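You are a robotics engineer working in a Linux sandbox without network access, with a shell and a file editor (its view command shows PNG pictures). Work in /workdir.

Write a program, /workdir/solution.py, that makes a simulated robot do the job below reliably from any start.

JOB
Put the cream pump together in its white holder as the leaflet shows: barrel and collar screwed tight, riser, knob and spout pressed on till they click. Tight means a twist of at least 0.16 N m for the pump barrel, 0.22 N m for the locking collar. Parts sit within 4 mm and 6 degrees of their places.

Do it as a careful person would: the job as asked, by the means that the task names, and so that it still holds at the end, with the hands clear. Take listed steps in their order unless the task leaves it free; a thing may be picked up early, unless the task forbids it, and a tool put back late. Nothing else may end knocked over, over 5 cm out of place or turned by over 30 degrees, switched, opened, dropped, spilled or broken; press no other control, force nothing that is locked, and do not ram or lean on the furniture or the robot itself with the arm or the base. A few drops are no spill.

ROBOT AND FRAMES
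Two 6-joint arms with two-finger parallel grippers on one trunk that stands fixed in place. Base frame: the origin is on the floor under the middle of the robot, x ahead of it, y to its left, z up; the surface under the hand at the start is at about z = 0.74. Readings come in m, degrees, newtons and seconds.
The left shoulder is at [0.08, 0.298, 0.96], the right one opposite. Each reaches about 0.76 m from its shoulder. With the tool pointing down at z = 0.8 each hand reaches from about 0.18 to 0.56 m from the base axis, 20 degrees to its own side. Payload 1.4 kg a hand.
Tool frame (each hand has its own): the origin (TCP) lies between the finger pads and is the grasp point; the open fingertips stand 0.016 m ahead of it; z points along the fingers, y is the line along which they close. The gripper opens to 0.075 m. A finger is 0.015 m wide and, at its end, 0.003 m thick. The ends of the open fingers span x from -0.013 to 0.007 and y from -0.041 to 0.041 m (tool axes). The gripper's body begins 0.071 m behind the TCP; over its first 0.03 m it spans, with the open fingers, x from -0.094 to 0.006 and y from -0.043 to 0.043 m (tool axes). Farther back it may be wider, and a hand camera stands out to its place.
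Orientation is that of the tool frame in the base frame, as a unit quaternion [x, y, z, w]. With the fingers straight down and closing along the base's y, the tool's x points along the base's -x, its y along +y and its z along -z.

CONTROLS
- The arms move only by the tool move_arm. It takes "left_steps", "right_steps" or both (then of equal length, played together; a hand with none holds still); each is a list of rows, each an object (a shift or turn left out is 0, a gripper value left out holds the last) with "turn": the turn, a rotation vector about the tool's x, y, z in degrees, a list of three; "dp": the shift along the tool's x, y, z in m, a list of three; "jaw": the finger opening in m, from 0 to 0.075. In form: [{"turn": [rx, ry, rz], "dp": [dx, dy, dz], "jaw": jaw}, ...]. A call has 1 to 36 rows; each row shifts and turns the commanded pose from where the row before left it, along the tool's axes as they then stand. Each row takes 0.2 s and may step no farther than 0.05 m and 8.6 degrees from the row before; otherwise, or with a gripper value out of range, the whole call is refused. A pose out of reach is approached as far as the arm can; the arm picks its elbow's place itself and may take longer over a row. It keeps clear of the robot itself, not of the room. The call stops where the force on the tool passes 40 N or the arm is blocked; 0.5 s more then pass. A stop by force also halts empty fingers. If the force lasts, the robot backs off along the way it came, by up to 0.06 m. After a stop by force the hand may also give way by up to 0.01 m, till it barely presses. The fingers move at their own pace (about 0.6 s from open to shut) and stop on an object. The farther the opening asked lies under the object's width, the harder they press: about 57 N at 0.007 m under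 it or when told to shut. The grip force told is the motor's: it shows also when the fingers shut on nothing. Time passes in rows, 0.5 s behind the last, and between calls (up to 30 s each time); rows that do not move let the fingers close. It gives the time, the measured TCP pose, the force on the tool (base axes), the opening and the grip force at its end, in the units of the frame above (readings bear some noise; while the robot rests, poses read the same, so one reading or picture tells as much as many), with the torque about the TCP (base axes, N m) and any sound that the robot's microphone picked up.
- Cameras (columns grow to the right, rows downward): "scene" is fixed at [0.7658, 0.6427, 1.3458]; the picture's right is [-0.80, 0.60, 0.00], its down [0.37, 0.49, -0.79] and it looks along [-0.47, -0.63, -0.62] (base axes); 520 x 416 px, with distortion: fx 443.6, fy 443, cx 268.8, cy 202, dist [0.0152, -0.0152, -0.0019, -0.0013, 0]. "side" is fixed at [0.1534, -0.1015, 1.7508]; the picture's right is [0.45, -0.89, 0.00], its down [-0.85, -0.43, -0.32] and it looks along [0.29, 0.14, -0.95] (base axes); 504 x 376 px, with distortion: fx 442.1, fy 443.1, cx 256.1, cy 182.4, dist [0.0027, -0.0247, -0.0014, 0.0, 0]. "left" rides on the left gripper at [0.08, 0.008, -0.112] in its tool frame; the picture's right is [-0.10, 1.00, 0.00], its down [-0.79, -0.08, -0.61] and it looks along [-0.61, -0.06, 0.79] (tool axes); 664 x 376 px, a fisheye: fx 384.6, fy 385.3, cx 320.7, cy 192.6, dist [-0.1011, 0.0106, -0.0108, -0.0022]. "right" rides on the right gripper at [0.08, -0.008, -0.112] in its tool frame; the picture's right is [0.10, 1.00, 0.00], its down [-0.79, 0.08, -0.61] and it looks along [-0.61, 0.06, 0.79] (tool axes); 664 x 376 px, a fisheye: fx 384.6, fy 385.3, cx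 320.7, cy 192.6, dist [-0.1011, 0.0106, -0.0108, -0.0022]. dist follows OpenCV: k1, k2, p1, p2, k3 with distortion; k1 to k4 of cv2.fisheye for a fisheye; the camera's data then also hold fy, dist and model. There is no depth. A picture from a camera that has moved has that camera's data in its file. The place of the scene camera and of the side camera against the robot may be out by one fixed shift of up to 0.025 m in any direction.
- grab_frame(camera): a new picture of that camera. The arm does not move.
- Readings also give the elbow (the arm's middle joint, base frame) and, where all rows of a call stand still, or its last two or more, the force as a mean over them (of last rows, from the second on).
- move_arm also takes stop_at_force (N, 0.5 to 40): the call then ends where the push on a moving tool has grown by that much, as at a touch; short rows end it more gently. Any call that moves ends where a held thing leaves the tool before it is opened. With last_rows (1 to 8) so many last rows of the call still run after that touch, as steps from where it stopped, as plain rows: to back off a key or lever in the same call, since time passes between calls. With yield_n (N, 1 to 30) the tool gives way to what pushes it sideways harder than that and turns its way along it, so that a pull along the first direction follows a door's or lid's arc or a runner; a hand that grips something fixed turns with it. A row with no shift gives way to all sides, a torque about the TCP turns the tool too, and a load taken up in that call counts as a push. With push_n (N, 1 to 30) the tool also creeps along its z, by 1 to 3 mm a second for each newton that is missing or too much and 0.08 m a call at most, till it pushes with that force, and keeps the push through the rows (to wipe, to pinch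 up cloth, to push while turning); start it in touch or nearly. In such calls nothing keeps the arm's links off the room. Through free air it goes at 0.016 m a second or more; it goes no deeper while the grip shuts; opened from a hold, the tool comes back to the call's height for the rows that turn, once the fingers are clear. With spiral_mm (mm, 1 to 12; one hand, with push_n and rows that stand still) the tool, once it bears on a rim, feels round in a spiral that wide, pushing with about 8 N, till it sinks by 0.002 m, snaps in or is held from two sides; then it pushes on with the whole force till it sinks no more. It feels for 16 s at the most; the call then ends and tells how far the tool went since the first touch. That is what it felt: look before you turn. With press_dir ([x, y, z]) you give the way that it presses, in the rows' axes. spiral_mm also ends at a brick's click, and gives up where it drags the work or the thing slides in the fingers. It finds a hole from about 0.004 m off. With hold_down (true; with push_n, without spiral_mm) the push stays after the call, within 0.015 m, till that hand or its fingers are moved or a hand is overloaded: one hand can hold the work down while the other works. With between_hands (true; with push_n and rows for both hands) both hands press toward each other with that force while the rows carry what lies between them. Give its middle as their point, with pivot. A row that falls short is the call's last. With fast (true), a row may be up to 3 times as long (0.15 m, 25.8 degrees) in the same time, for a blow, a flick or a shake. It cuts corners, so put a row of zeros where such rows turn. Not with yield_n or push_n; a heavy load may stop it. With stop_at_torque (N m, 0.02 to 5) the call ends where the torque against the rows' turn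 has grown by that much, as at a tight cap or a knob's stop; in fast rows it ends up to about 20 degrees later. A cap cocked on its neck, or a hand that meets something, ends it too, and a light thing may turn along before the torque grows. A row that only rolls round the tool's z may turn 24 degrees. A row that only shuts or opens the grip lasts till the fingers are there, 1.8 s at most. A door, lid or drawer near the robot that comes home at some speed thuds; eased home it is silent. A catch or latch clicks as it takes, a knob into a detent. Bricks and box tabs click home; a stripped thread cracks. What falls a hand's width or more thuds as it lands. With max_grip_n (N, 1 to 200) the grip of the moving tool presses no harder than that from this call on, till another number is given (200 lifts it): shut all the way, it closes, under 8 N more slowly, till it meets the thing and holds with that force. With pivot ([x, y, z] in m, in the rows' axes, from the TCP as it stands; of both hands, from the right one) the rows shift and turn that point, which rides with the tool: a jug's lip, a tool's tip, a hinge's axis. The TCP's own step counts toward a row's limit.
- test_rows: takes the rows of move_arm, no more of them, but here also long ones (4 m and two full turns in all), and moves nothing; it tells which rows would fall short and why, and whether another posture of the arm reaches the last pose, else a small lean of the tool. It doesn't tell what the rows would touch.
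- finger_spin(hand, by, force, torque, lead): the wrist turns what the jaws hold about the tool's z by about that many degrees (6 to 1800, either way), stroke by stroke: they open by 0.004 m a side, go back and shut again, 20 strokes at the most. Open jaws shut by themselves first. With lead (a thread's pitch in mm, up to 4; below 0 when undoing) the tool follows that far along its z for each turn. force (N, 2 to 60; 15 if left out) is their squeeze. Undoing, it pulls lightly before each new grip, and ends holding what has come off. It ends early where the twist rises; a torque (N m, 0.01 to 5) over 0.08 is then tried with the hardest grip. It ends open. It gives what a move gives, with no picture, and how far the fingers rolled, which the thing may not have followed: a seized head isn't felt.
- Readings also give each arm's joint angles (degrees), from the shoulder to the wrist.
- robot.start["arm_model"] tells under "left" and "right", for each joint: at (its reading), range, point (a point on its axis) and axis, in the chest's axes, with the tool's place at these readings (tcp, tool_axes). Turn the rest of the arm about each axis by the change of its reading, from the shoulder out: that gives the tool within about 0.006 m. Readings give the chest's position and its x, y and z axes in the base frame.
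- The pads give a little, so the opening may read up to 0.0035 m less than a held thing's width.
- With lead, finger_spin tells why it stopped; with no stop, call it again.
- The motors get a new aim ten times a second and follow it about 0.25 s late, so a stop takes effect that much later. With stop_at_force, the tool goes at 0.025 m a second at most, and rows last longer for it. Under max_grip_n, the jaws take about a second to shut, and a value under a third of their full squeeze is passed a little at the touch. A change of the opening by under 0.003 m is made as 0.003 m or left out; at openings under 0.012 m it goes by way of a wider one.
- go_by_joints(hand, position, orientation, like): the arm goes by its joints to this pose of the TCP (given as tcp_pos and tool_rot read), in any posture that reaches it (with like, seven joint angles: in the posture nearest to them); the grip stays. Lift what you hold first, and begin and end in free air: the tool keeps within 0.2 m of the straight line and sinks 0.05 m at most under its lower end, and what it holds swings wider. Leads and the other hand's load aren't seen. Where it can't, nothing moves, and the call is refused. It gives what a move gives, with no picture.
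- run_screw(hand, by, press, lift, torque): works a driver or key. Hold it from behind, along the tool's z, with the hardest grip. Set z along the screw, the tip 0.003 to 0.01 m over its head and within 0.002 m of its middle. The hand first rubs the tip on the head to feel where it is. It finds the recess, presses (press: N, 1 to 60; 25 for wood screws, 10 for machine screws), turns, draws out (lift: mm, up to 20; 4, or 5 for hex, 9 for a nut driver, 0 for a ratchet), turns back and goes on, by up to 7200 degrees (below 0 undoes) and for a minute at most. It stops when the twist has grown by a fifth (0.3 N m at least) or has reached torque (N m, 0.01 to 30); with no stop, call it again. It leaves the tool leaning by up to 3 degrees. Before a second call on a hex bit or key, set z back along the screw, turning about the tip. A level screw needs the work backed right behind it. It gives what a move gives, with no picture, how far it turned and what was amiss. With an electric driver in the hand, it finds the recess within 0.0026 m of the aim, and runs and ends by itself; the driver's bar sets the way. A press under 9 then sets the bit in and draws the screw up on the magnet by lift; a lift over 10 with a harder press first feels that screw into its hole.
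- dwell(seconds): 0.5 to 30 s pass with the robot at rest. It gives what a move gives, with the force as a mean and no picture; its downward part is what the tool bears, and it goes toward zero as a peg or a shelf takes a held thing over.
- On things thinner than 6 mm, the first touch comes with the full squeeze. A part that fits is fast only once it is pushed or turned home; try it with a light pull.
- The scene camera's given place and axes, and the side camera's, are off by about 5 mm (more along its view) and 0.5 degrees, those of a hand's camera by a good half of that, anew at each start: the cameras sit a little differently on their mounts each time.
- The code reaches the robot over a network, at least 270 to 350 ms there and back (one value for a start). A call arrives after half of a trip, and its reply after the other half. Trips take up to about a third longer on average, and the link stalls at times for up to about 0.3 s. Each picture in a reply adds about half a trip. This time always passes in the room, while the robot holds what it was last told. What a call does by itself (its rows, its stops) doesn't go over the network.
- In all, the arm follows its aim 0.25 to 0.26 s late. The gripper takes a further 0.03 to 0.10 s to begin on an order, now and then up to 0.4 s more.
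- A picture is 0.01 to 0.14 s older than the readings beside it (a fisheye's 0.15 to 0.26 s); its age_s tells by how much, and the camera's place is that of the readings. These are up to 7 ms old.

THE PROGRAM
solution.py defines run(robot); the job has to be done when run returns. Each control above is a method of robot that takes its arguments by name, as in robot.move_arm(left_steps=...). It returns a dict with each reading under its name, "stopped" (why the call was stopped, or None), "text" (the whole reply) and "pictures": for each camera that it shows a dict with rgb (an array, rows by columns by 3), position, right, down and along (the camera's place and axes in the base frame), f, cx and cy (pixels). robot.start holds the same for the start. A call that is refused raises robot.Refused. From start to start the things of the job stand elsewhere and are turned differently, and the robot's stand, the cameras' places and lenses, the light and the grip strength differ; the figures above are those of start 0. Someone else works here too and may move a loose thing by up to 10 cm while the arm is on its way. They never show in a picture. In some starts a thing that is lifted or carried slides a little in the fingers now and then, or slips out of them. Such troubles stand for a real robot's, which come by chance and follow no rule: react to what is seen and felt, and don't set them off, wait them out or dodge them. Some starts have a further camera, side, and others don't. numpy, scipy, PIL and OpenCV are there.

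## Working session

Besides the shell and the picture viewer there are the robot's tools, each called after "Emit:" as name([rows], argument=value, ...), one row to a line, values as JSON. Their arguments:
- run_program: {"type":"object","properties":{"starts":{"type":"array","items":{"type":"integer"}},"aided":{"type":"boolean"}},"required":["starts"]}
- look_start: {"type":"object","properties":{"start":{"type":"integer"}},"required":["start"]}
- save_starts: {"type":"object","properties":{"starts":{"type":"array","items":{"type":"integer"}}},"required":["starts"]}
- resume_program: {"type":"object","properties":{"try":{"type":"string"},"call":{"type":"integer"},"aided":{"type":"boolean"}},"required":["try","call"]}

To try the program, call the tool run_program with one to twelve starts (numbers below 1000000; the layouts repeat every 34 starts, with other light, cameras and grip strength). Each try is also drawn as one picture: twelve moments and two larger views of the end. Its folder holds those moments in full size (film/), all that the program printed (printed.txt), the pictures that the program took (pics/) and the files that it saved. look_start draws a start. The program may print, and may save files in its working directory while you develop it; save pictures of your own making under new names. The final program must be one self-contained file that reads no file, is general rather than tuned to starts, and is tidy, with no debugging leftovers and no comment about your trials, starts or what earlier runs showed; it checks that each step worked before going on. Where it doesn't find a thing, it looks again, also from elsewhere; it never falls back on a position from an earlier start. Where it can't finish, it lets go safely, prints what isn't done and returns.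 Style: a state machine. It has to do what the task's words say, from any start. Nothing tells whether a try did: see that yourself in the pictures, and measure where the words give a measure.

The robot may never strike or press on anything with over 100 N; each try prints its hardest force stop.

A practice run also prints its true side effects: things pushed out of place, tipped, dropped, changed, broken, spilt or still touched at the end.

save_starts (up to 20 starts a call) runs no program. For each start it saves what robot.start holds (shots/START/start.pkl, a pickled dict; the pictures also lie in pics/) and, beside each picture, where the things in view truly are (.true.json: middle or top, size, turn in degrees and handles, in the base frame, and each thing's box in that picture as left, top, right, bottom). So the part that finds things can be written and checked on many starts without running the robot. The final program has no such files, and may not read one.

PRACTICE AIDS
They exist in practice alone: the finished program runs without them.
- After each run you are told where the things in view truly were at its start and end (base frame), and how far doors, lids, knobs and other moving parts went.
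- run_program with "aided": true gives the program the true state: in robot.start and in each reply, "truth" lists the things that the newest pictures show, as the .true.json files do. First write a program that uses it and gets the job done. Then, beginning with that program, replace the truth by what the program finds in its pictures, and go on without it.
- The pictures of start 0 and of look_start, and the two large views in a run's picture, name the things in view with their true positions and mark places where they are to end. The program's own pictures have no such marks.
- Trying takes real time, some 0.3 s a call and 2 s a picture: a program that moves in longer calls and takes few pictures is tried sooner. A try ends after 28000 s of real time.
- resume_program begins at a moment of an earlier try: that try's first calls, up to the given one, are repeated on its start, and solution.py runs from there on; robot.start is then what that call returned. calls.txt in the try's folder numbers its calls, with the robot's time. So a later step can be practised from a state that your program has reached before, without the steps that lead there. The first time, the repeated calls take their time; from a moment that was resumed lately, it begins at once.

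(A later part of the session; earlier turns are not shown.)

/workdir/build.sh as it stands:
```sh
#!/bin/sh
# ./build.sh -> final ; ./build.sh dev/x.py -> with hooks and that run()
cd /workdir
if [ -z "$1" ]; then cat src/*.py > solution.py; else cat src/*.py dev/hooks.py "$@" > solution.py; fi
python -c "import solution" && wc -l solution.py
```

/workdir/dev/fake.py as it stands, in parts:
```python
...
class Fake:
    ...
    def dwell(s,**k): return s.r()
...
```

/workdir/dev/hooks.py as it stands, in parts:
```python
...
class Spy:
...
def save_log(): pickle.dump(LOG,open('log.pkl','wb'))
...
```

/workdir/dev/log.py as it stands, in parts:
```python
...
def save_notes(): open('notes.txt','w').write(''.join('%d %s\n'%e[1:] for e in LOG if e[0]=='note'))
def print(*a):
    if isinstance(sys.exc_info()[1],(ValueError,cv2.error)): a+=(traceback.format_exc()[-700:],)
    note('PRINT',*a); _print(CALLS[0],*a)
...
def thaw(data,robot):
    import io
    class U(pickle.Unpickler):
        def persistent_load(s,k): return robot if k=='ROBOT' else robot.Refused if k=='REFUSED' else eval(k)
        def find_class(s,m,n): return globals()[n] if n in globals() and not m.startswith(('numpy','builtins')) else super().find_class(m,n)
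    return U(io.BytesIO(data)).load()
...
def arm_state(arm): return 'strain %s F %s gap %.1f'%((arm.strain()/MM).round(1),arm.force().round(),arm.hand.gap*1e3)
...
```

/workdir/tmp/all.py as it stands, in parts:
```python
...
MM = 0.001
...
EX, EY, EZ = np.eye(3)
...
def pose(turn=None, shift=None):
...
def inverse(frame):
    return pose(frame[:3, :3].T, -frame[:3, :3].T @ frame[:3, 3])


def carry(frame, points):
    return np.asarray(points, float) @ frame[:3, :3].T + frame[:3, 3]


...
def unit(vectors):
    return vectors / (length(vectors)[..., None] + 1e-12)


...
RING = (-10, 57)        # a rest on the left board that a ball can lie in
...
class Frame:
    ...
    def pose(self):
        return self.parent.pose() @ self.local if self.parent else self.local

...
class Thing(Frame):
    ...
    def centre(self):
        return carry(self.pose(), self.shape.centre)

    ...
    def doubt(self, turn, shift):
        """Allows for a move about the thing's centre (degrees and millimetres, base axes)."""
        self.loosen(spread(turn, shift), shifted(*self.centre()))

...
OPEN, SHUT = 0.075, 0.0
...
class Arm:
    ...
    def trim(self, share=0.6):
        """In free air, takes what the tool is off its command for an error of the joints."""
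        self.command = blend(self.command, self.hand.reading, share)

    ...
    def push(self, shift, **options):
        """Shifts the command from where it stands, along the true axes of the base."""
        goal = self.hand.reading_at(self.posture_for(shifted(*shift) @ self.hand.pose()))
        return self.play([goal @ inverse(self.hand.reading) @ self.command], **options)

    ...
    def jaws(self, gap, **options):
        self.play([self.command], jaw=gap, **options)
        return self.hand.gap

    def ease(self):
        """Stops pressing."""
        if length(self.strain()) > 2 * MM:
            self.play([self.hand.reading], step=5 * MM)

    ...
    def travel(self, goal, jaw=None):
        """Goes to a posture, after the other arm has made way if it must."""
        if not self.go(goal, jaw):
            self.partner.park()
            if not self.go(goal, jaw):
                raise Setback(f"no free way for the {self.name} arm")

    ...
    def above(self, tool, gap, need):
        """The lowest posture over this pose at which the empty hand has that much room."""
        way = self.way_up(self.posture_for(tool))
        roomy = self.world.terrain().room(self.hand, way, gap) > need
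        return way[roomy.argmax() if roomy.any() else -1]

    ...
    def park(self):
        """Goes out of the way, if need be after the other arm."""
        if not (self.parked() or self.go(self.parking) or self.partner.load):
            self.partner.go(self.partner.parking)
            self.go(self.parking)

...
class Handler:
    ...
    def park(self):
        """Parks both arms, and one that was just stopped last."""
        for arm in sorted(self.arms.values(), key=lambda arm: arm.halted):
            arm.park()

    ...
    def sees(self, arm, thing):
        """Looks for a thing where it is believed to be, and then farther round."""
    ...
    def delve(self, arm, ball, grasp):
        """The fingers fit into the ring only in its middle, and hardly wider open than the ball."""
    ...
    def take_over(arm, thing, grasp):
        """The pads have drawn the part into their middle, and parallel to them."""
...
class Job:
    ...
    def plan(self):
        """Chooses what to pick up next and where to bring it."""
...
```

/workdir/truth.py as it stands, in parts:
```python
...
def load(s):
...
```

View /workdir/runs/041_start131/film.png

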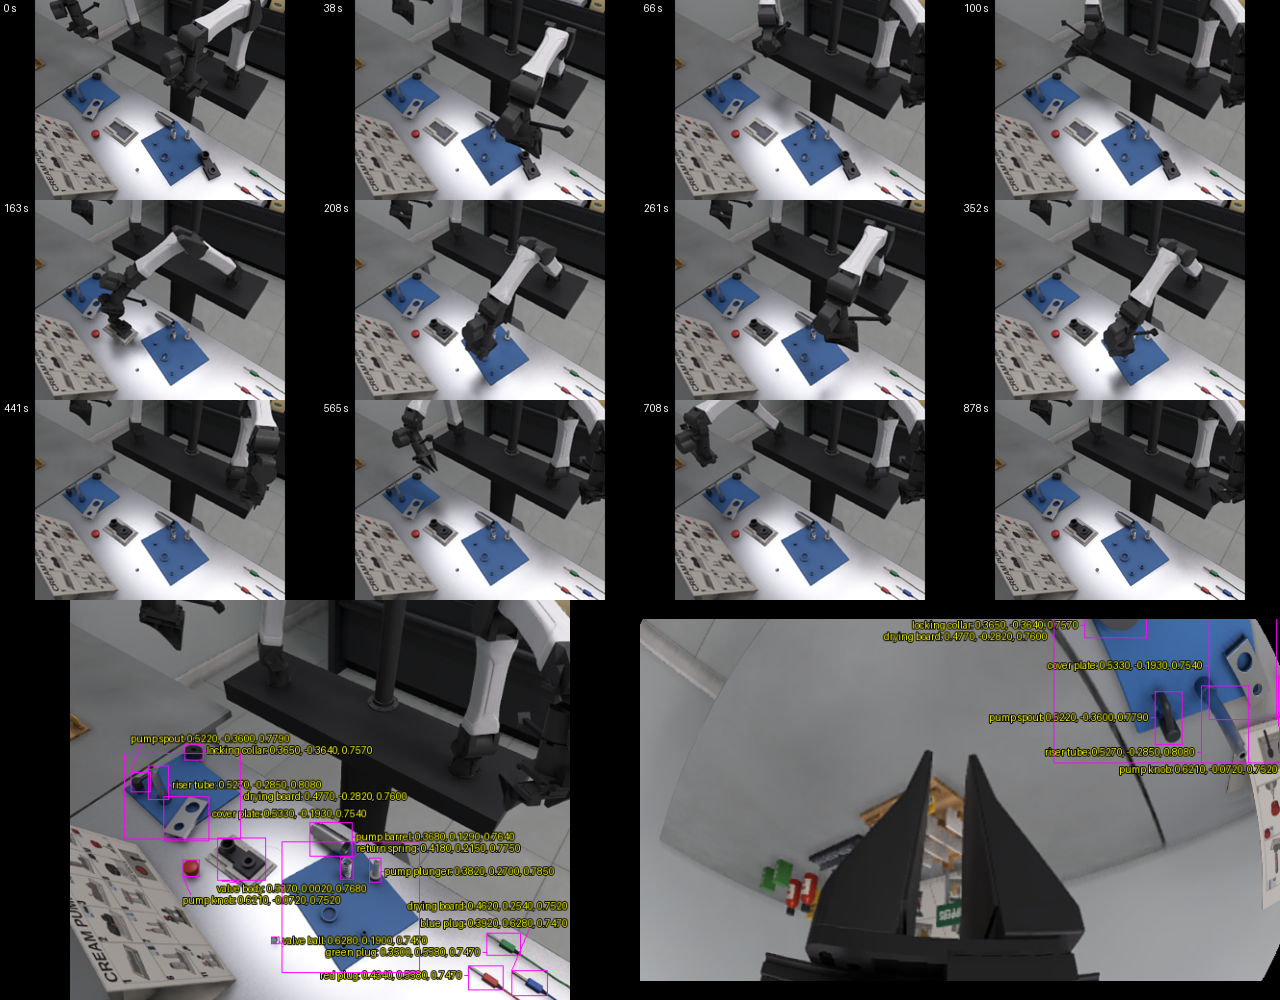

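```bash
cd /workdir && cat dev/log.py | head -80; cat dev/view.py; sed -n 80,102p runs/041_start131/calls.txt | cut -c1-160; sed -n 140,168p runs/041_start131/calls.txt | cut -c1-160
```

```text
# ---- dev logging wrapper ----
import sys,functools,faulthandler,resource
def rel(a,b): return (to_twist(inverse(a)@b)/spread(1,1)).round(1)
VERBOSE=False
def note(*a):
    LOG.append(('note',CALLS[0],' '.join(map(str,a))))
_print=print
def save_notes(): open('notes.txt','w').write(''.join('%d %s\n'%e[1:] for e in LOG if e[0]=='note'))
def print(*a):
    if isinstance(sys.exc_info()[1],(ValueError,cv2.error)): a+=(traceback.format_exc()[-700:],)
    note('PRINT',*a); _print(CALLS[0],*a)
def wrap(cls,name,pre=None,post=None):
    f=getattr(cls,name)
    @functools.wraps(f)
    def g(self,*a,**k):
        if pre: pre(self,*a,**k)
        r=f(self,*a,**k)
        if post: post(r,self,*a,**k)
        return r
    setattr(cls,name,g)
def tilt(t): return angle_between(t[:3,2],-EZ)/DEG
def where(t): p=t.pose(); return '%s %s t%.0f y%.0f'%(t.name,(t.centre()*1e3).round(),angle_between(p[:3,2],EZ)/DEG,heading(p[:3,0])/DEG) if t.known else t.name+' UNKNOWN'
class Pk(pickle.Pickler):
    def persistent_id(s,o):
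        if isinstance(o,Spy): return 'ROBOT'
        if isinstance(o,type) and o.__name__=='Refused': return 'REFUSED'
        if isinstance(o,(Shape,Step)) or (isinstance(o,type) and o.__module__==Shape.__module__):
            for k,v in globals().items():
                if v is o: return k
            for i,v in enumerate(STEPS):
                if v is o: return 'STEPS[%d]'%i
        return None
def freeze(job,state):
    import io
    for a in job.fitter.arms.values(): a.reply={k:v for k,v in a.reply.items() if k!='pictures'}
    b=io.BytesIO(); Pk(b).dump(job); LOG.append(('snap',CALLS[0],state,b.getvalue()))
def thaw(data,robot):
    import io
    class U(pickle.Unpickler):
        def persistent_load(s,k): return robot if k=='ROBOT' else robot.Refused if k=='REFUSED' else eval(k)
        def find_class(s,m,n): return globals()[n] if n in globals() and not m.startswith(('numpy','builtins')) else super().find_class(m,n)
    return U(io.BytesIO(data)).load()
def state_pre(name):
    def pre(job):
        note('==',name,job.step.part if job.steps else '','t=%.0f cpu=%.0f'%(max(a.reply.get('time_s',0) for a in job.fitter.arms.values()),time.process_time()),'mem=%d'%(resource.getrusage(resource.RUSAGE_SELF).ru_maxrss/1024))
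        if name in ('plan','survey'): save_notes()
        if name in ('plan','insert','fasten','check','survey','recover'): freeze(job,name)
    return pre
for _n,_f in list(vars(Job).items()):
    if callable(_f) and _n not in ('__init__','run','free_hands') and _f.__code__.co_argcount==1: wrap(Job,_n,state_pre(_n))
def plan_post(r,job):
    c=job.carry
    if c: note('  plan',where(job.thing),'|',c.hand.name,'cost %.1f'%c.cost,'at',c.grasp.point*1e3,'tilt %.0f>%.0f'%(tilt(job.thing.pose()@c.grasp.tool),tilt(c.goal@c.grasp.tool)),'seat' if c.to_seat else ('to',(c.goal[:3,3]*1e3).round(),c.goal[2,2].round(1)))
wrap(Job,'plan',None,plan_post)
wrap(Handler,'survey',None,lambda r,s,*a,**k:[note('    ',where(t)) for t in s.things.values()])
def learn_post(r,w,view,*things):
    note('    look',view.hand.name[0],*['%s %.2f/%.0f'%(t.name,f.share,f.expected) for t,f in zip(things,r)],rel(things[0].pose(),things[-1].pose()) if len(things)>1 else rel(np.eye(4),things[0].local) if things and things[0].held() else where(things[0]) if things else '')
wrap(World,'learn',None,learn_post)
wrap(Handler,'sees',None,lambda r,*a,**k: r or note('    NOT SEEN'))
def arm_state(arm): return 'strain %s F %s gap %.1f'%((arm.strain()/MM).round(1),arm.force().round(),arm.hand.gap*1e3)
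def seat_state(s,arm,step): return '%s %s'%(rel(s.seat_of(step),s.things[step.part].pose()),arm_state(arm))
for _n in ('align','offer','lower','feel','peck','screw','press','measure'):
    wrap(Fitter,_n,(lambda n:lambda s,arm,step,*a,**k:note('  >',n,seat_state(s,arm,step)) if n in ('feel','peck') else None)(_n),(lambda n:lambda r,s,arm,step,*a,**k:note('  <',n,r,seat_state(s,arm,step)))(_n))
wrap(Handler,'grip',None,lambda r,s,arm,thing,grasp:note('  < grip',arm_state(arm),'off',rel(inverse(grasp.tool),thing.local)))
wrap(Handler,'watch',None,lambda r,s,arm,*a,**k:note('  < watch',arm.name,r))
wrap(Arm,'torque_about',None,lambda r,arm,p:LOG.append(('torque',CALLS[0],r)))
RESUME=None
def run(robot):
    robot=Spy(robot); faulthandler.enable(open('fault.txt','w'))
    try:
        if RESUME:
            L=pickle.load(open(f'/workdir/runs/{RESUME[0]}/log.pkl','rb')); e=[e for e in L if e[0]=='snap' and e[1]==RESUME[1] and e[2]==RESUME[2]][0]
            job=thaw(e[3],robot); CALLS[0]=RESUME[1]; del L
            job.start=getattr(job,RESUME[2])
        else: job=Job(robot)
        job.PATIENCE=3; job.run()
    except BaseException: print(traceback.format_exc()[-900:])
    save_log(); save_notes()
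"view.py RUN call[,call..] [thing|-] [size]: overlays of logged fits (red=before, green/magenta=after)"
from lib import *
class Log(list): pass
def loadlog(run):
    d=sorted(glob.glob(f'/workdir/runs/{run}*'))[0]; L=Log(pickle.load(open(d+'/log.pkl','rb'))); L.dir=d; return L
def picture_at(L,n):
    G=[e for e in L if e[0]=='call' and 'pictures' in e[4]]; k=next(k for k,e in enumerate(G) if e[1]>=n); cam,p=next(iter(G[k][4]['pictures'].items()))
    F=sorted(glob.glob(L.dir+'/pics/*.png'),key=lambda f:int(os.path.basename(f).split('_')[0]))[-len(G):]; assert F[k].endswith(cam+'.png')
    return Picture({**p,'rgb':cv2.imread(F[k])[...,::-1].copy()},None)
def draw(L,n,focus=None,size=None,px=480,plain=False):
    n=next(e[1] for e in L if e[0]=='call' and e[1]>=n and 'pictures' in e[4]); p=picture_at(L,n); F=[e for e in L if e[0]=='fit' and e[1]==n]
    lab=f'{n} '+' '.join(f'{e[3][:6]}:{e[6]:.2f}' for e in F)
    if not F: return p.rgb,lab
    hand=inverse(F[0][8])@F[0][10]; scr=[(PALM,hand)]+[(FINGERS[s],hand@shifted(y=s*F[0][9]/2)) for s in (-1,1)]
    e=next((e for e in F if e[3]==focus),F[-1]); sh=SHAPES[e[3]]
    if focus=='-':
        im=cv2.resize(p.rgb,None,fx=1.4,fy=1.4,interpolation=cv2.INTER_CUBIC)
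        for e in F:
            o=seen_outline(p,SHAPES[e[3]],e[5],scr)
            for u in (p.project(carry(e[5],o.points))+.5)*1.4-.5: cv2.circle(im,tuple((u*16).astype(int)),12,(0,255,0) if e[6]>0.4 else (255,0,0),-1,cv2.LINE_AA,4)
        return im,lab
    return zoom(p,carry(e[5],sh.centre),size or sh.radius*2.3,px,[] if plain else [(SHAPES[f[3]],f[5]) for f in F],scr+[(SHAPES[f[3]],f[5]) for f in F],F[0][8][2,:3],0.7),lab
if __name__=='__main__':
    L=loadlog(sys.argv[1]); focus=sys.argv[3] if len(sys.argv)>3 else None; size=float(sys.argv[4]) if len(sys.argv)>4 else None
    R=[draw(L,int(n.rstrip('p')),focus,size,plain=n.endswith('p')) for n in sys.argv[2].split(',')]
    grid([r[0] for r in R],2 if focus=='-' else 4,'/workdir/tmp/a.png',1,[r[1] for r in R])
80 194.6 s move_arm
81 196.3 s move_arm
82 196.8 s grab_frame
83 204.1 s move_arm
84 207.9 s move_arm
85 208.3 s grab_frame
86 209.7 s move_arm
87 211.0 s move_arm
88 212.2 s move_arm
89 212.6 s grab_frame
90 214.0 s move_arm
91 215.3 s move_arm
92 216.7 s move_arm
93 218.1 s move_arm
94 219.4 s move_arm
95 220.9 s move_arm
96 222.2 s move_arm
97 223.4 s move_arm
98 224.8 s move_arm
99 226.0 s move_arm
100 227.8 s move_arm
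101 232.8 s move_arm
102 238.0 s move_arm
140 352.2 s move_arm
141 352.6 s grab_frame
142 354.5 s move_arm
143 355.9 s move_arm
144 357.0 s move_arm
145 358.1 s move_arm
146 359.3 s move_arm
147 360.5 s move_arm
148 360.8 s grab_frame
149 362.4 s move_arm
150 363.5 s move_arm
151 364.7 s move_arm
152 365.8 s move_arm
153 367.0 s move_arm
154 368.3 s move_arm
155 369.6 s move_arm
156 370.9 s move_arm
157 372.2 s move_arm
158 373.5 s move_arm
159 374.9 s move_arm
160 376.3 s move_arm
161 377.6 s move_arm
162 378.9 s move_arm
163 380.6 s move_arm
164 381.0 s grab_frame
165 385.0 s move_arm
166 385.4 s grab_frame
167 386.6 s move_arm
168 390.8 s move_arm
```

```bash
cd /workdir && cat src/50_arm.py; grep -n "ring_offset" -A14 src/40_world.py
```

```text
# ---------------------------------------------------------------------------------------------
# Moving an arm.
# ---------------------------------------------------------------------------------------------

class Setback(Exception):
    """Something did not go as planned, and the step has to be tried anew."""


OPEN, SHUT = 0.075, 0.0


def joint_line(start, end, step=5 * DEG):
    count = 1 + int(abs(end - start).max() / step)
    return np.linspace(start, end, count + 1)[1:]


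class Arm:
    def __init__(self, robot, world, hand):
        self.robot, self.world, self.hand, self.name = robot, world, hand, hand.name
        self.command, self.reply = hand.reading, robot.start
        self.halted = self.clicked = False
        self.partner = self.load = self.grasp = self.origin = None
        self.parking = np.array([45 * hand.side, -12, 108, 66, 0, 0]) * DEG

    def call(self, control, **arguments):
        reply = self.reply = getattr(self.robot, control)(**arguments)
        for name, hand in self.world.hands.items():
            turn = Rotation.from_quat(reply[name + "_tool_rot"]).as_matrix()
            hand.arrive(pose(turn, reply[name + "_tcp_pos"]), reply[name + "_finger_gap"])
        self.halted = bool(reply["stopped"]) or "out of reach" in reply["text"]
        if self.halted:
            self.command = self.hand.reading
        self.clicked |= "snap" in str(reply.get("heard"))
        if self.load and self.hand.gap < 5 * MM:
            thing, self.load = self.load, None
            thing.lose()
            raise Setback(f"the {thing.name} slipped out of the fingers")

    def force(self):
        return np.array(self.reply[self.name + "_force"])

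    def torque_about(self, point):
        """The torque with which the tool turns clockwise about an upright through this point."""
        lever = self.hand.pose()[:3, 3] - point
        return (self.reply[self.name + "_wrist_torque"] + np.cross(lever, self.force()))[2]

    def tool_for(self, place):
        """The tool pose that brings the held thing to this pose."""
        return place @ inverse(self.load.local)

    def play(self, commands, step=0.04, jaw=None, rest=0, **options):
        """Sends the command through these poses. Tells whether it was halted on the way."""
        rows = []
        for goal in commands:
            whole = to_twist(inverse(self.command) @ goal)
            count = 1 + int(max(length(whole[:3]) / (8 * DEG), length(whole[3:]) / step))
            for remaining in range(count, 0, -1):
                twist = to_twist(inverse(self.command) @ goal) / remaining
                self.command = self.command @ from_twist(twist)
                rows.append({"turn": (twist[:3] / DEG).tolist(), "dp": twist[3:].tolist()})
        rows += [{"turn": [0, 0, 0], "dp": [0, 0, 0]} for _ in range(rest)]
        if jaw is not None:
            rows[0]["jaw"] = float(np.clip(jaw, SHUT, OPEN))
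        for first in range(0, len(rows), 36):
            options[self.name + "_steps"] = rows[first:first + 36]
            self.call("move_arm", **options)
            if self.halted:
                break
        return self.halted

    def strain(self):
        """How far the tool is held off its command, in base axes. The arm acts like a spring."""
        return self.hand.reading[:3, 3] - self.command[:3, 3]

    def trim(self, share=0.6):
        """In free air, takes what the tool is off its command for an error of the joints."""
        self.command = blend(self.command, self.hand.reading, share)

    def posture_for(self, tool):
        posture = self.hand.kinematics.solve(tool)
        if self.hand.leeway(posture) < 0:
            raise Setback(f"out of the {self.name} arm's reach")
        return posture

    def glide(self, *tools, **options):
        """Moves through these true poses in straight lines."""
        return self.play([self.hand.reading_at(self.posture_for(tool)) for tool in tools], **options)

    def push(self, shift, **options):
        """Shifts the command from where it stands, along the true axes of the base."""
        goal = self.hand.reading_at(self.posture_for(shifted(*shift) @ self.hand.pose()))
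        return self.play([goal @ inverse(self.hand.reading) @ self.command], **options)

    def settle(self, tool, within=0.6 * MM, point=(0, 0, 0), tries=5):
        """Glides through free air till this point of the tool is there (its height matters less),
        or till the tool bears on something."""
        for _ in range(tries):
            miss = (carry(tool, point) - carry(self.hand.pose(), point)) * (1, 1, 0.4)
            turn = to_twist(inverse(self.hand.pose()) @ tool)[:3]
            if length(miss) < within and length(turn) < 0.7 * DEG or self.force()[2] > 11:
                break
            if self.glide(tool, step=0.015) or length(self.strain()) > 8 * MM:
                raise Setback(f"the {self.name} hand met something")
            self.trim()

    def jaws(self, gap, **options):
        self.play([self.command], jaw=gap, **options)
        return self.hand.gap

    def ease(self):
        """Stops pressing."""
        if length(self.strain()) > 2 * MM:
            self.play([self.hand.reading], step=5 * MM)

    def release(self, support):
        """Leaves the held thing on another or on the table, and lifts the hand clear."""
        self.ease()
        self.load.attach(support)
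        self.load = None
        self.jaws(self.hand.gap + 0.011)
        self.follow(self.way_up(self.hand.posture())[1:3])

    def back_off(self):
        """Lifts the empty hand out from among things."""
        self.ease()
        way = self.way_up(self.hand.posture())
        if len(way) > 1 and self.world.terrain().room(self.hand, way[:1], self.hand.gap) < 5 * MM:
            self.follow(way[1:3])

    def way_up(self, posture):
        """Postures above this one, 20 mm apart, with the tool leaning out where it has to."""
        kinematics, way = self.hand.kinematics, [posture]
        leans = [turned((np.sin(posture[0]), -np.cos(posture[0]), 0), lean * DEG) for lean in range(25)]
        while len(way) < 13:
            tool = shifted(z=0.02) @ kinematics.forward(way[-1])
            postures = kinematics.solve(np.array([about(tool[:3, 3], lean) @ tool for lean in leans]))
            fine = self.hand.leeway(postures) > min(3 * DEG, self.hand.leeway(way[-1]))
            if not fine.any() or tool[2, 3] > 1.08:
                break
            way.append(postures[fine.argmax()])
        return np.array(way)

    def route(self, goal, jaw=None):
        """Two lists of postures that lead to the goal: up, and then across and down while the
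        fingers go to `jaw`. None if all ways are blocked."""
        terrain = self.world.terrain([self.load], self.partner.hand)
        load, gap = self.load and (self.load.shape, self.load.local), self.hand.gap
        gaps = [gap] if jaw is None or abs(jaw - gap) < 3 * MM else np.linspace(gap, jaw, 3)

        def room(postures, openings):
            return np.min([self.hand.spacing(postures, self.partner.hand),
                           *(terrain.room(self.hand, postures, opening, load) for opening in openings)], 0)

        def passable(way, openings):
            rooms = room(way, openings)
            return np.flatnonzero(np.minimum.accumulate(rooms) >= min(rooms[0], 0) - 2 * MM)

        up, down = self.way_up(self.hand.posture()), self.way_up(goal)
        pairs = sorted(itertools.product(passable(up, gaps[:1]), passable(down, gaps)), key=sum)
        leaving, arriving = room(up, gaps), room(down, gaps)
        for need, (rise, fall) in itertools.product((12 * MM, 5 * MM, 0), pairs):
            if (min(leaving[rise], arriving[fall]) >= need
                    and room(joint_line(up[rise], down[fall], 2 * DEG), gaps).min() >= need):
                first = int(np.argmax(np.minimum.accumulate(leaving[rise::-1])[::-1] >= need))
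                way = [*up[1:rise + 1], *joint_line(up[rise], down[fall]), *down[:fall][::-1]]
                return way[:first * (len(gaps) > 1)], way[first * (len(gaps) > 1):]
        return None

    def go(self, goal, jaw=None):
        """Goes to a posture through free air, if there is a way."""
        route = self.route(goal, jaw)
        if route:
            if route[0]:
                self.follow(route[0])
            self.follow(route[1], jaw=jaw)
            if jaw is not None and abs(self.hand.gap - jaw) > 6 * MM:
                self.jaws(jaw)
        return route is not None

    def travel(self, goal, jaw=None):
        """Goes to a posture, after the other arm has made way if it must."""
        if not self.go(goal, jaw):
            self.partner.park()
            if not self.go(goal, jaw):
                raise Setback(f"no free way for the {self.name} arm")

    def follow(self, postures, **options):
        if self.play([self.hand.reading_at(posture) for posture in postures], rest=2, **options):
            raise Setback(f"the {self.name} arm was stopped")
        self.trim(0.8)

    def above(self, tool, gap, need):
        """The lowest posture over this pose at which the empty hand has that much room."""
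        way = self.way_up(self.posture_for(tool))
        roomy = self.world.terrain().room(self.hand, way, gap) > need
        return way[roomy.argmax() if roomy.any() else -1]

    def parked(self):
        return bool(abs(self.hand.posture() - self.parking).max() < 5 * DEG)

    def park(self):
        """Goes out of the way, if need be after the other arm."""
        if not (self.parked() or self.go(self.parking) or self.partner.load):
            self.partner.go(self.partner.parking)
            self.go(self.parking)

    def eye(self):
        return self.hand.camera.pose()[:3, 3]

    def picture(self):
        data = self.robot.grab_frame(camera=self.name)["pictures"][self.name]
        self.hand.arrive(camera_pose(data) @ inverse(self.hand.mount), self.hand.gap)
        return Picture(data, self.hand.gap)


61:    def ring_offset(self, thing):
62-        """For a ball in the ring, where it lies from the ring's middle. Otherwise None."""
63-        offset = thing.centre() - carry(self.things["left board"].pose(), np.r_[RING, 7] * MM)
64-        return offset * (1, 1, 0) if thing.shape is BALL and length(offset) < 0.013 else None
65-
66-    def terrain(self, but=(), hand=None):
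67-        """What is in the way: the things, the surroundings and perhaps one hand with its arm."""
68-        neighbours = [(NEIGHBOUR, shifted(y=self.middle() + side * (WORKPLACE + 0.21))) for side in (-1, 1)]
69-        return Terrain([(NECK, np.eye(4)), *neighbours, *self.pieces(but), *(hand.pieces() if hand else ())])
70-
71-    def screens(self, view, but=()):
72-        """All that may hide something in a view, in its camera's frame."""
73-        back, pieces = inverse(view.camera.pose()), self.pieces(but)
74-        if any(thing.shape is BODY and thing.held() for thing in but):
75-            pieces.append((POCKET, self.things["holder"].pose()))
```

```bash
cd /workdir/dev && python view.py 041_start131 85,89p,89,141,148p,148,164p,166p "first ball" 0.05 && echo ok
```

```text
ok
```

View /workdir/tmp/a.png

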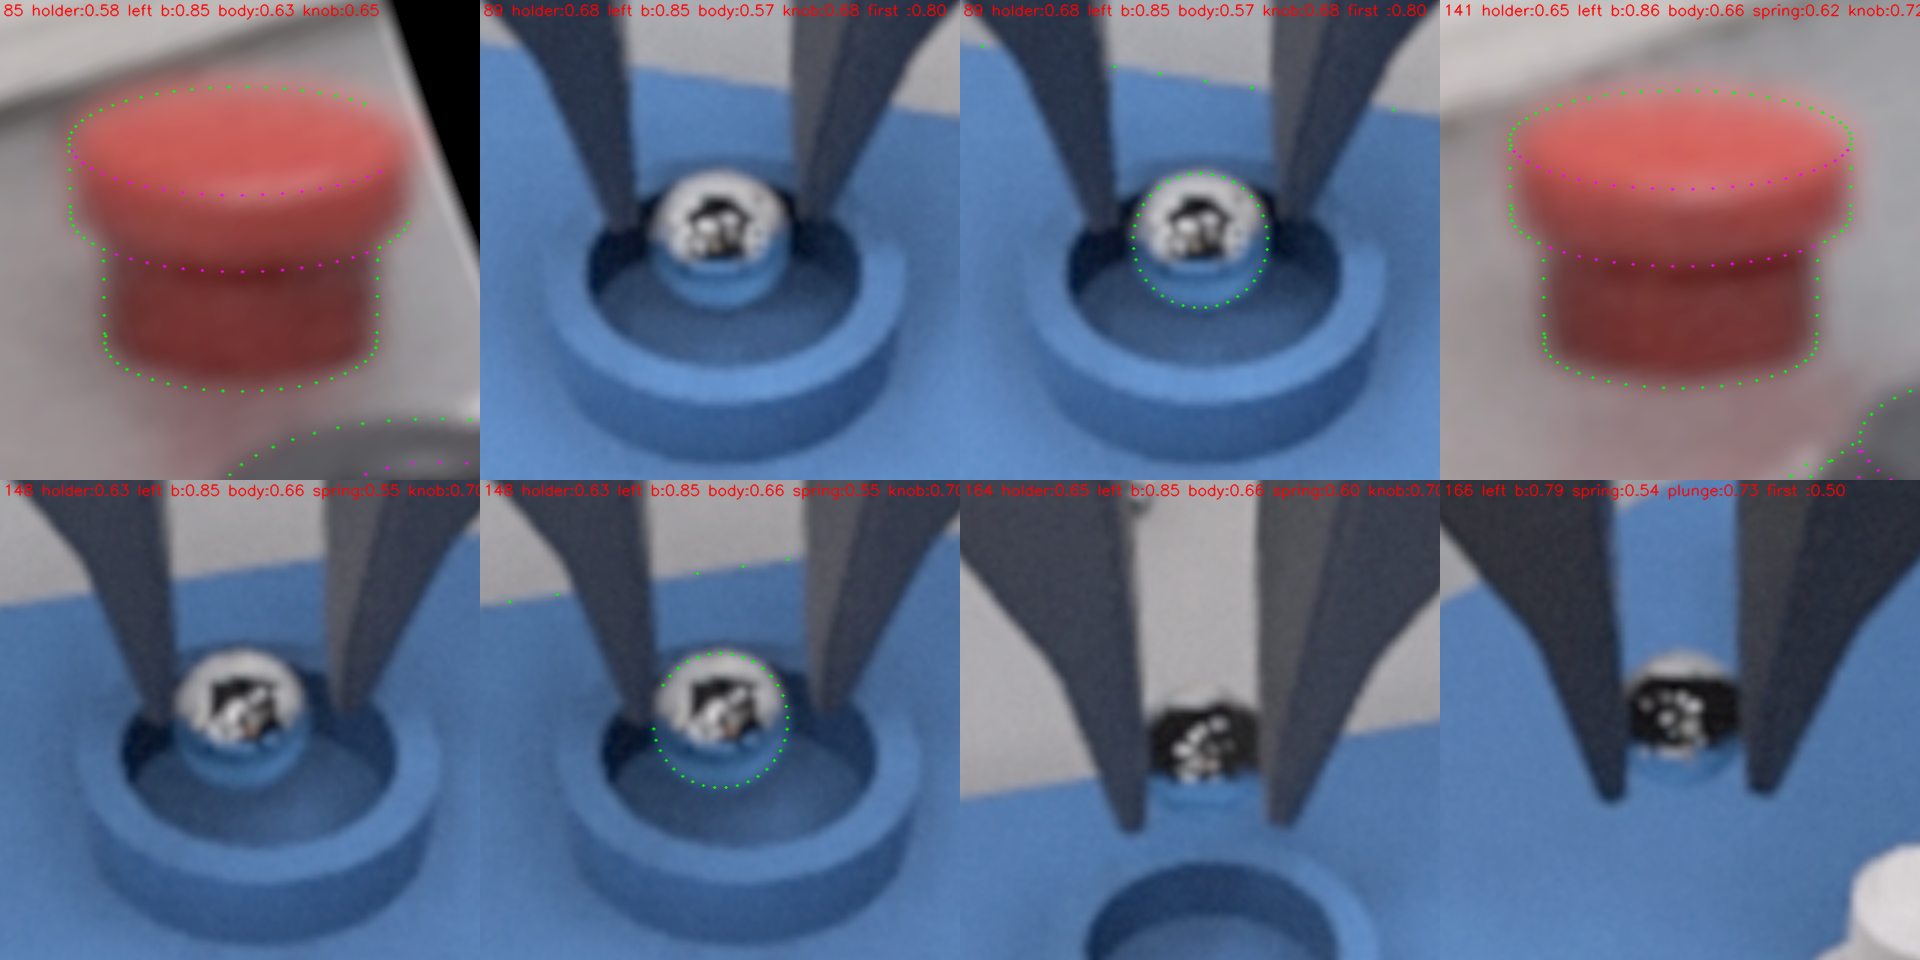

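```bash
cd /workdir/dev && ls -t x*.py | head -5; cat x22.py x23.py; cat hooks.py | head -60; sed -n 1,60p ../src/35_hand.py
```

```text
x23.py
x22.py
x21.py
x20.py
x5.py
def run(robot):
    robot=Spy(robot)
    try:
        L=pickle.load(open('/workdir/runs/037_start97/log.pkl','rb')); e=[e for e in L if e[0]=='snap' and e[1]==174 and e[2]=='plan'][0]
        job=thaw(e[3],robot); CALLS[0]=174; del L
        F=job.fitter; W=job.world; arm=F.arms['left']; ball=W.things['first ball']; board=W.things['left board']; hand=arm.hand
        def ring(): return carry(board.pose(),np.r_[RING,7]*MM)
        def tip(): return (((carry(hand.pose(),(0,0,0.016))-ring())@FLAT+7*MM*EZ)*1e3).round(1)
        def say(tag): print(tag,tip(),arm_state(arm))
        arm.partner.park()
        def choose(pitch):
            global FLAT
            out=(ball.centre()-ring())*(1,1,0); best=[]
            for sgn in (1,-1):
                x=sgn*unit(out); R=pose(np.c_[x,np.cross(-EZ,x),-EZ])
                for p in (pitch,-pitch):
                    T=R@turned(EY,p*DEG)@shifted(z=2.5*MM-FINGERTIP)
                    if T[2,0]<=1e-6: best.append((hand.leeway(hand.kinematics.solve(shifted(*ball.centre())@T)),T,np.c_[x,np.cross(-EZ,x),EZ]))
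            print('leeway',[round(b[0]/DEG) for b in best],'out',(out*1e3).round(1)); _,T,FLAT=max(best,key=lambda b:b[0]); return T
        T=choose(20)
        arm.travel(arm.posture_for(shifted(*ring()+0.04*EZ)@T),0.016); F.sees(arm,ball)
        for pitch in (20,0):
            T=choose(pitch)
            def over(): return shifted(*ring()+0.014*EZ)@T
            arm.settle(over()); F.look(arm,ball); arm.settle(over()); F.look(arm,ball); say('over ring'); print('ball',((ball.centre()-ring())@FLAT*1e3).round(1))
            for i in range(10):
                arm.push(-2*MM*EZ,step=1.1*MM); say(' down')
                if arm.strain()[2]>5*MM: break
            arm.picture()
            arm.jaws(SHUT); say('shut'); arm.picture()
            arm.ease(); arm.push(0.025*EZ,step=0.008); say('up'); arm.picture()
            if hand.gap>0.005: break
            arm.jaws(0.016); F.sees(arm,ball)
    except BaseException: print(traceback.format_exc()[-900:])
    save_log(); save_notes()
_adv=Job.advance
def adv(self):
    _adv(self); return None
Job.advance=adv
# ---- dev hooks ----
import pickle, time, traceback
LOG=[]; CALLS=[0]
def note(*a):
    LOG.append(('note',CALLS[0],' '.join(map(str,a))))
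class Spy:
    def __init__(s,robot): s._r=robot; s.start=robot.start; s.Refused=robot.Refused; s.truth=robot.start.get('truth')
    def __getattr__(s,name):
        if name.startswith('_'): raise AttributeError(name)
        f=getattr(s._r,name)
        def g(**k):
            if CALLS[0]>1500: raise KeyboardInterrupt
            r=f(**k); CALLS[0]+=1
            if r.get('truth') is not None: s.truth=r['truth']
            rr={a:b for a,b in r.items() if a!='pictures'}
            if r.get('pictures'): rr['pictures']={c:{a:b for a,b in p.items() if a!='rgb'} for c,p in r['pictures'].items()}
            rr.pop('text',0); rr.pop('truth',0); LOG.append(('call',CALLS[0],name,k,rr))
            extra=[l for l in r['text'].splitlines() if not l.startswith(('left_','right_','chest','time_s','left joints','right joints'))]
            if name!='grab_frame' and (extra or r.get('stopped')): note('  >',name,r.get('stopped'),' | '.join(extra)[:300])
            return r
        return g
_match=World.match
def match_logged(self,sights,*a,**k):
    before=[seen(v.camera,t) for v,t in sights]; fits=_match(self,sights,*a,**k)
    for (view,t),b,fit in zip(sights,before,fits): C=view.camera.pose(); LOG.append(('fit',view.picture.call,view.hand.name,t.name,b,fit.relative,fit.share,fit.expected,C,view.picture.gap,C@view.robot[0][1],seen(view.camera,t)))
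    return fits
_pinit=Picture.__init__
def pinit(self,*a): _pinit(self,*a); self.call=CALLS[0]
Picture.__init__=pinit
World.match=match_logged
def save_log(): pickle.dump(LOG,open('log.pkl','wb'))
def snapshot(name,obj):
    pickle.dump(obj,open(f'snap_{name}.pkl','wb')); note('SNAP',name)
np.set_printoptions(precision=2,suppress=True,linewidth=200)
def camera_pose(data):
    axes = np.array([data["right"], data["down"], data["along"]], float).T
    return pose(Rotation.from_matrix(axes).as_matrix(), data["position"])


class Hand:
    """The true tool frame. The arm's base is a little off its place, and each joint is off its
    reading by a constant, by its sag under the weight beyond it, and by some play that changes
    as the arm moves."""
    OFFSETS = np.array([0.1, 1.5, 1.5, 2.5, 1.5, 3.5]) * DEG
    SAG, SAG_SPREAD = np.array([1, 3.5, 5, 5]) * DEG, np.array([1, 4, 4, 4]) * DEG
    PLAY = np.array([0.2, 0.2, 0.2, 0.25, 0.25, 0.25]) * DEG

    def __init__(self, belief, name, start):
        self.belief, self.name, self.side = belief, name, 1 if name == "left" else -1
        self.nominal = Kinematics(shifted(0.06, 0.3 * self.side, 0.96))
        self.base = Frame(belief, None, self.nominal.base, spread(1.2, 10))
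        model = start["arm_model"][name]
        tool = pose(Rotation.from_matrix(np.array(model["tool_axes"]).T).as_matrix(),
                    np.add(model["tcp"], start["chest position"]))
        self.mount = inverse(tool) @ camera_pose(start["pictures"][name])
        self.lens = Lens(start["pictures"][name])
        self.errors = np.r_[np.zeros(6), self.SAG, np.zeros(6)]
        self.part = belief.enrol(self, np.r_[self.OFFSETS, self.SAG_SPREAD, self.PLAY])
        self.play = slice(self.part.stop - 6, self.part.stop)
        self.joints = np.array([0, 30, 100, 50, 0, 0]) * DEG
        belief.constrain(self.jacobian()[3:], 4 * MM)
        self.reading, self.joints = tool, self.nominal.solve(tool)
        self.gap = start[name + "_finger_gap"]
        self.camera = Frame(belief, self, self.mount.copy(), spread(0.2, (1.8, 1.8, 3.8)))

    @property
    def kinematics(self):
        return Kinematics(self.base.local)

    def influence(self, joints):
        """How the errors act on the joints in this posture."""
        _, shoulder, elbow, wrist, yaw, _, tool = self.nominal.links(joints)
        masses = [(carry(tool, (-0.04, 0, -0.11)), 1.0), (0.4 * elbow[:3, 3] + 0.6 * wrist[:3, 3], 1.0),
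                  (0.5 * shoulder[:3, 3] + 0.5 * elbow[:3, 3], 1.4)]
        hinges = (shoulder, 1, 3), (elbow, 1, 2), (wrist, 1, 1), (yaw, 0, 1)
        loads = [np.cross(EZ, sum(mass * (point - frame[:3, 3]) for point, mass in masses[:count]))
                 @ frame[:3, axis] for frame, axis, count in hinges]
        return np.c_[np.eye(6), np.eye(6)[:, 1:5] * (np.array(loads) - (0.7, 0.38, 0, 0)), np.eye(6)]

    def posture(self):
        """The true joint angles."""
        return self.joints + self.influence(self.joints) @ self.errors

    def reading_at(self, posture):
        """What the tool's pose will read in this true posture."""
        joints = posture
        for _ in range(2):
            joints = posture - self.influence(joints) @ self.errors
        return self.nominal.forward(joints)

    def leeway(self, postures):
        """How far the joint nearest to its limit is from it. The elbow's last degrees count for
        less, as they add little reach."""
        offsets = self.errors[:6]
```

```bash
cd /workdir/dev && cat > x24.py <<'E'
def run(robot):
    robot=Spy(robot)
    try:
        L=pickle.load(open('/workdir/runs/041_start131/log.pkl','rb')); e=[e for e in L if e[0]=='snap' and e[1]==82 and e[2]=='plan'][0]
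        job=thaw(e[3],robot); CALLS[0]=82; del L
        job.plan()
        F=job.fitter; W=job.world; arm=job.arm; ball=job.thing; board=W.things['left board']; hand=arm.hand; grasp=job.carry.grasp
        def ring(): return carry(board.pose(),np.r_[RING,7]*MM)
        x=unit((ball.pose()@grasp.tool)[:3,0]*(1,1,0)); FLAT=np.c_[x,np.cross(-EZ,x),EZ]
        def tip(): return (((carry(hand.pose(),(0.005,0,0.016))-ring())@FLAT+7*MM*EZ)*1e3).round(1)
        def say(tag): print(tag,'corner',tip(),arm_state(arm),'grip',arm.reply['left_finger_force'])
        def ballat(tag): print(tag,'ring',((ball.centre()-ring())@FLAT*1e3).round(1),'hand',(carry(inverse(hand.pose()),ball.centre())*1e3).round(1))
        def look(tag):
            ball.doubt(0.1,1.5); f=F.look(arm,ball)[0]; ballat(tag+' %.2f'%f.share)
        arm.partner.park()
        arm.travel(arm.above(ball.pose()@grasp.tool,grasp.opening,12*MM),grasp.opening); F.sees(arm,ball); ballat('seen')
        F.delve(arm,ball,grasp); say('delved'); look('delved')
        arm.jaws(SHUT,max_grip_n=5); say('light')
        for i in range(3): arm.push(-1.5*MM*EZ,step=1.1*MM); say(' down')
        look('light')
        arm.ease(); arm.push(4*MM*EZ,step=1.1*MM); say('up'); look('up')
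        robot.dwell(seconds=10); look('10 s')
        d=-((ball.centre()-ring())@x)+1*MM
        arm.push(d*x,step=1.1*MM); say('dragged'); look('dragged')
        arm.push(-3*MM*EZ,step=1.1*MM); arm.jaws(0.017,max_grip_n=200); arm.push(12*MM*EZ,step=3*MM); arm.trim(); ball.doubt(0.1,3); print(F.sees(arm,ball)); ballat('left')
        F.delve(arm,ball,grasp); say('delved'); look('delved')
        arm.jaws(SHUT); say('shut'); F.take_over(arm,ball,grasp); look('shut')
        arm.ease(); arm.push(0.02*EZ,step=0.008); say('up'); look('up')
        robot.dwell(seconds=20); look('20 s')
    except BaseException: print(traceback.format_exc()[-900:])
    save_log(); save_notes()
E
cd .. && ./build.sh dev/log.py dev/x24.py
```

```text
2702 solution.py
```

Emit:
resume_program(try="041_start131", call=82)

```text
start 131: the program ran to its end; ended at 319 s after 69 calls; force stops 0; side effects: pump ball1 is still touched; picture: runs/042_start131/film.png
truly, at the start (base frame, m): valve body middle [0.437, 0.408, 0.767], turned -119.0 degrees; valve ball middle [0.628, 0.19, 0.747], turned -167.0 degrees; valve ball middle [0.524, 0.245, 0.755], turned 34.0 degrees; return spring middle [0.417, 0.215, 0.775], turned 10.0 degrees; pump plunger middle [0.382, 0.27, 0.785], turned 33.0 degrees; cover plate middle [0.533, -0.193, 0.754], turned 20.0 degrees; pump barrel middle [0.367, 0.129, 0.764], turned -161.0 degrees; riser tube middle [0.527, -0.285, 0.808], turned -94.0 degrees; locking collar middle [0.365, -0.364, 0.757], turned -54.0 degrees; pump knob middle [0.621, -0.072, 0.752], turned -82.0 degrees; pump spout middle [0.522, -0.36, 0.779], turned -94.0 degrees; drying board middle [0.462, 0.254, 0.752], turned -109.0 degrees; drying board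 middle [0.477, -0.282, 0.76], turned -94.0 degrees; yellow price ticket middle [0.5, -0.729, 0.77], turned -90.0 degrees; green plug middle [0.35, 0.558, 0.747], turned -90.0 degrees; red plug middle [0.434, 0.558, 0.747], turned -90.0 degrees
truly, at the end (base frame, m): valve body middle [0.537, 0.002, 0.768], turned -90.0 degrees; valve ball middle [0.628, 0.19, 0.747], turned -167.0 degrees; valve ball middle [0.513, 0.245, 0.772], turned 38.0 degrees; return spring middle [0.415, 0.215, 0.775], turned 10.0 degrees; pump plunger middle [0.38, 0.269, 0.785], turned 33.0 degrees; cover plate middle [0.533, -0.193, 0.754], turned 20.0 degrees; pump barrel middle [0.366, 0.129, 0.764], turned -160.0 degrees; riser tube middle [0.527, -0.285, 0.808], turned -94.0 degrees; locking collar middle [0.365, -0.364, 0.757], turned -54.0 degrees; pump knob middle [0.621, -0.072, 0.752], turned -82.0 degrees; pump spout middle [0.522, -0.36, 0.779], turned -94.0 degrees; drying board middle [0.46, 0.254, 0.752], turned -109.0 degrees; red plug middle [0.434, 0.558, 0.747], turned -90.0 degrees; green plug middle [0.35, 0.558, 0.747], turned -90.0 degrees; leaflet middle [0.788, -0.038, 0.873], turned -100.0 degrees; drying board middle [0.477, -0.282, 0.76], turned -94.0 degrees
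85 seen ring [-7.  -0.9  0. ] hand [14.6 -4.8 54.7]
107 delved corner [5.7 1.  2.2] strain [-1.6  0.8  5.7] F [ 1. -0. 10.] gap 15.5 grip 0.2
108 delved 0.64 ring [-6.1 -0.3  0.3] hand [-7.5 -0.4 16. ]
109 light corner [5.1 0.9 2.9] strain [-1.4  1.1  5.6] F [-2.  0.  9.] gap 13.0 grip 7.4
110  down corner [5.1 0.5 2.7] strain [-1.4  0.7  6.9] F [-8.  0. 12.] gap 13.0 grip 7.3
111  down corner [5.5 0.7 2.3] strain [-1.8  0.9  8. ] F [-7.  1. 14.] gap 13.0 grip 7.9
112  down corner [ 5.4 -0.2  2. ] strain [-1.7  0.1  9.2] F [-6.  2. 16.] gap 13.0 grip 7.2
113 light 0.62 ring [-5.4 -0.3  0.5] hand [-6.7 -0.1 15.1]
115 up corner [5.  0.3 5.1] strain [ 0.1  0.5 -1.6] F [ 0.  1. -2.] gap 13.0 grip 7.4
116 up 0.62 ring [-5.1  0.2  1.2] hand [-7.1 -0.1 15.7]
118 10 s 0.63 ring [-4.6  0.2  1.6] hand [-6.8 -0.2 15.3]
119 dragged corner [8.4 0.3 4.6] strain [ 3.1  0.2 -0.6] F [ 6. -0. -2.] gap 13.0 grip 7.3
120 dragged 0.65 ring [-3.2  0.2  1.6] hand [-7.5 -0.2 16.4]
124 True
124 left ring [-3.5  1.9  1.5] hand [-6.6  1.  18.3]
143 delved corner [4.8 0.8 5.5] strain [-0.7  0.5  4.9] F [-8.  2. 10.] gap 16.0 grip 0.0
144 delved 0.42 ring [-3.5  1.5  1.8] hand [-3.2  1.4 16.9]
145 shut corner [ 4.6 -0.7  6.8] strain [-0.7 -0.4  5. ] F [-4.  0. 10.] gap 12.2 grip 52.2
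146 shut 0.45 ring [-3.1 -0.   1.4] hand [-2.7  0.8 17.5]
148 up corner [ 4.4 -0.7 24. ] strain [-0.1  0.1 -3.2] F [ 1.  1. -3.] gap 12.2 grip 52.0
149 up 0.51 ring [-1.8 -0.5 16.2] hand [-1.7 -0.1 17.9]
151 20 s 0.71 ring [ 0.1 -0.4 14.3] hand [ 1.9 -0.3 20.2]
```

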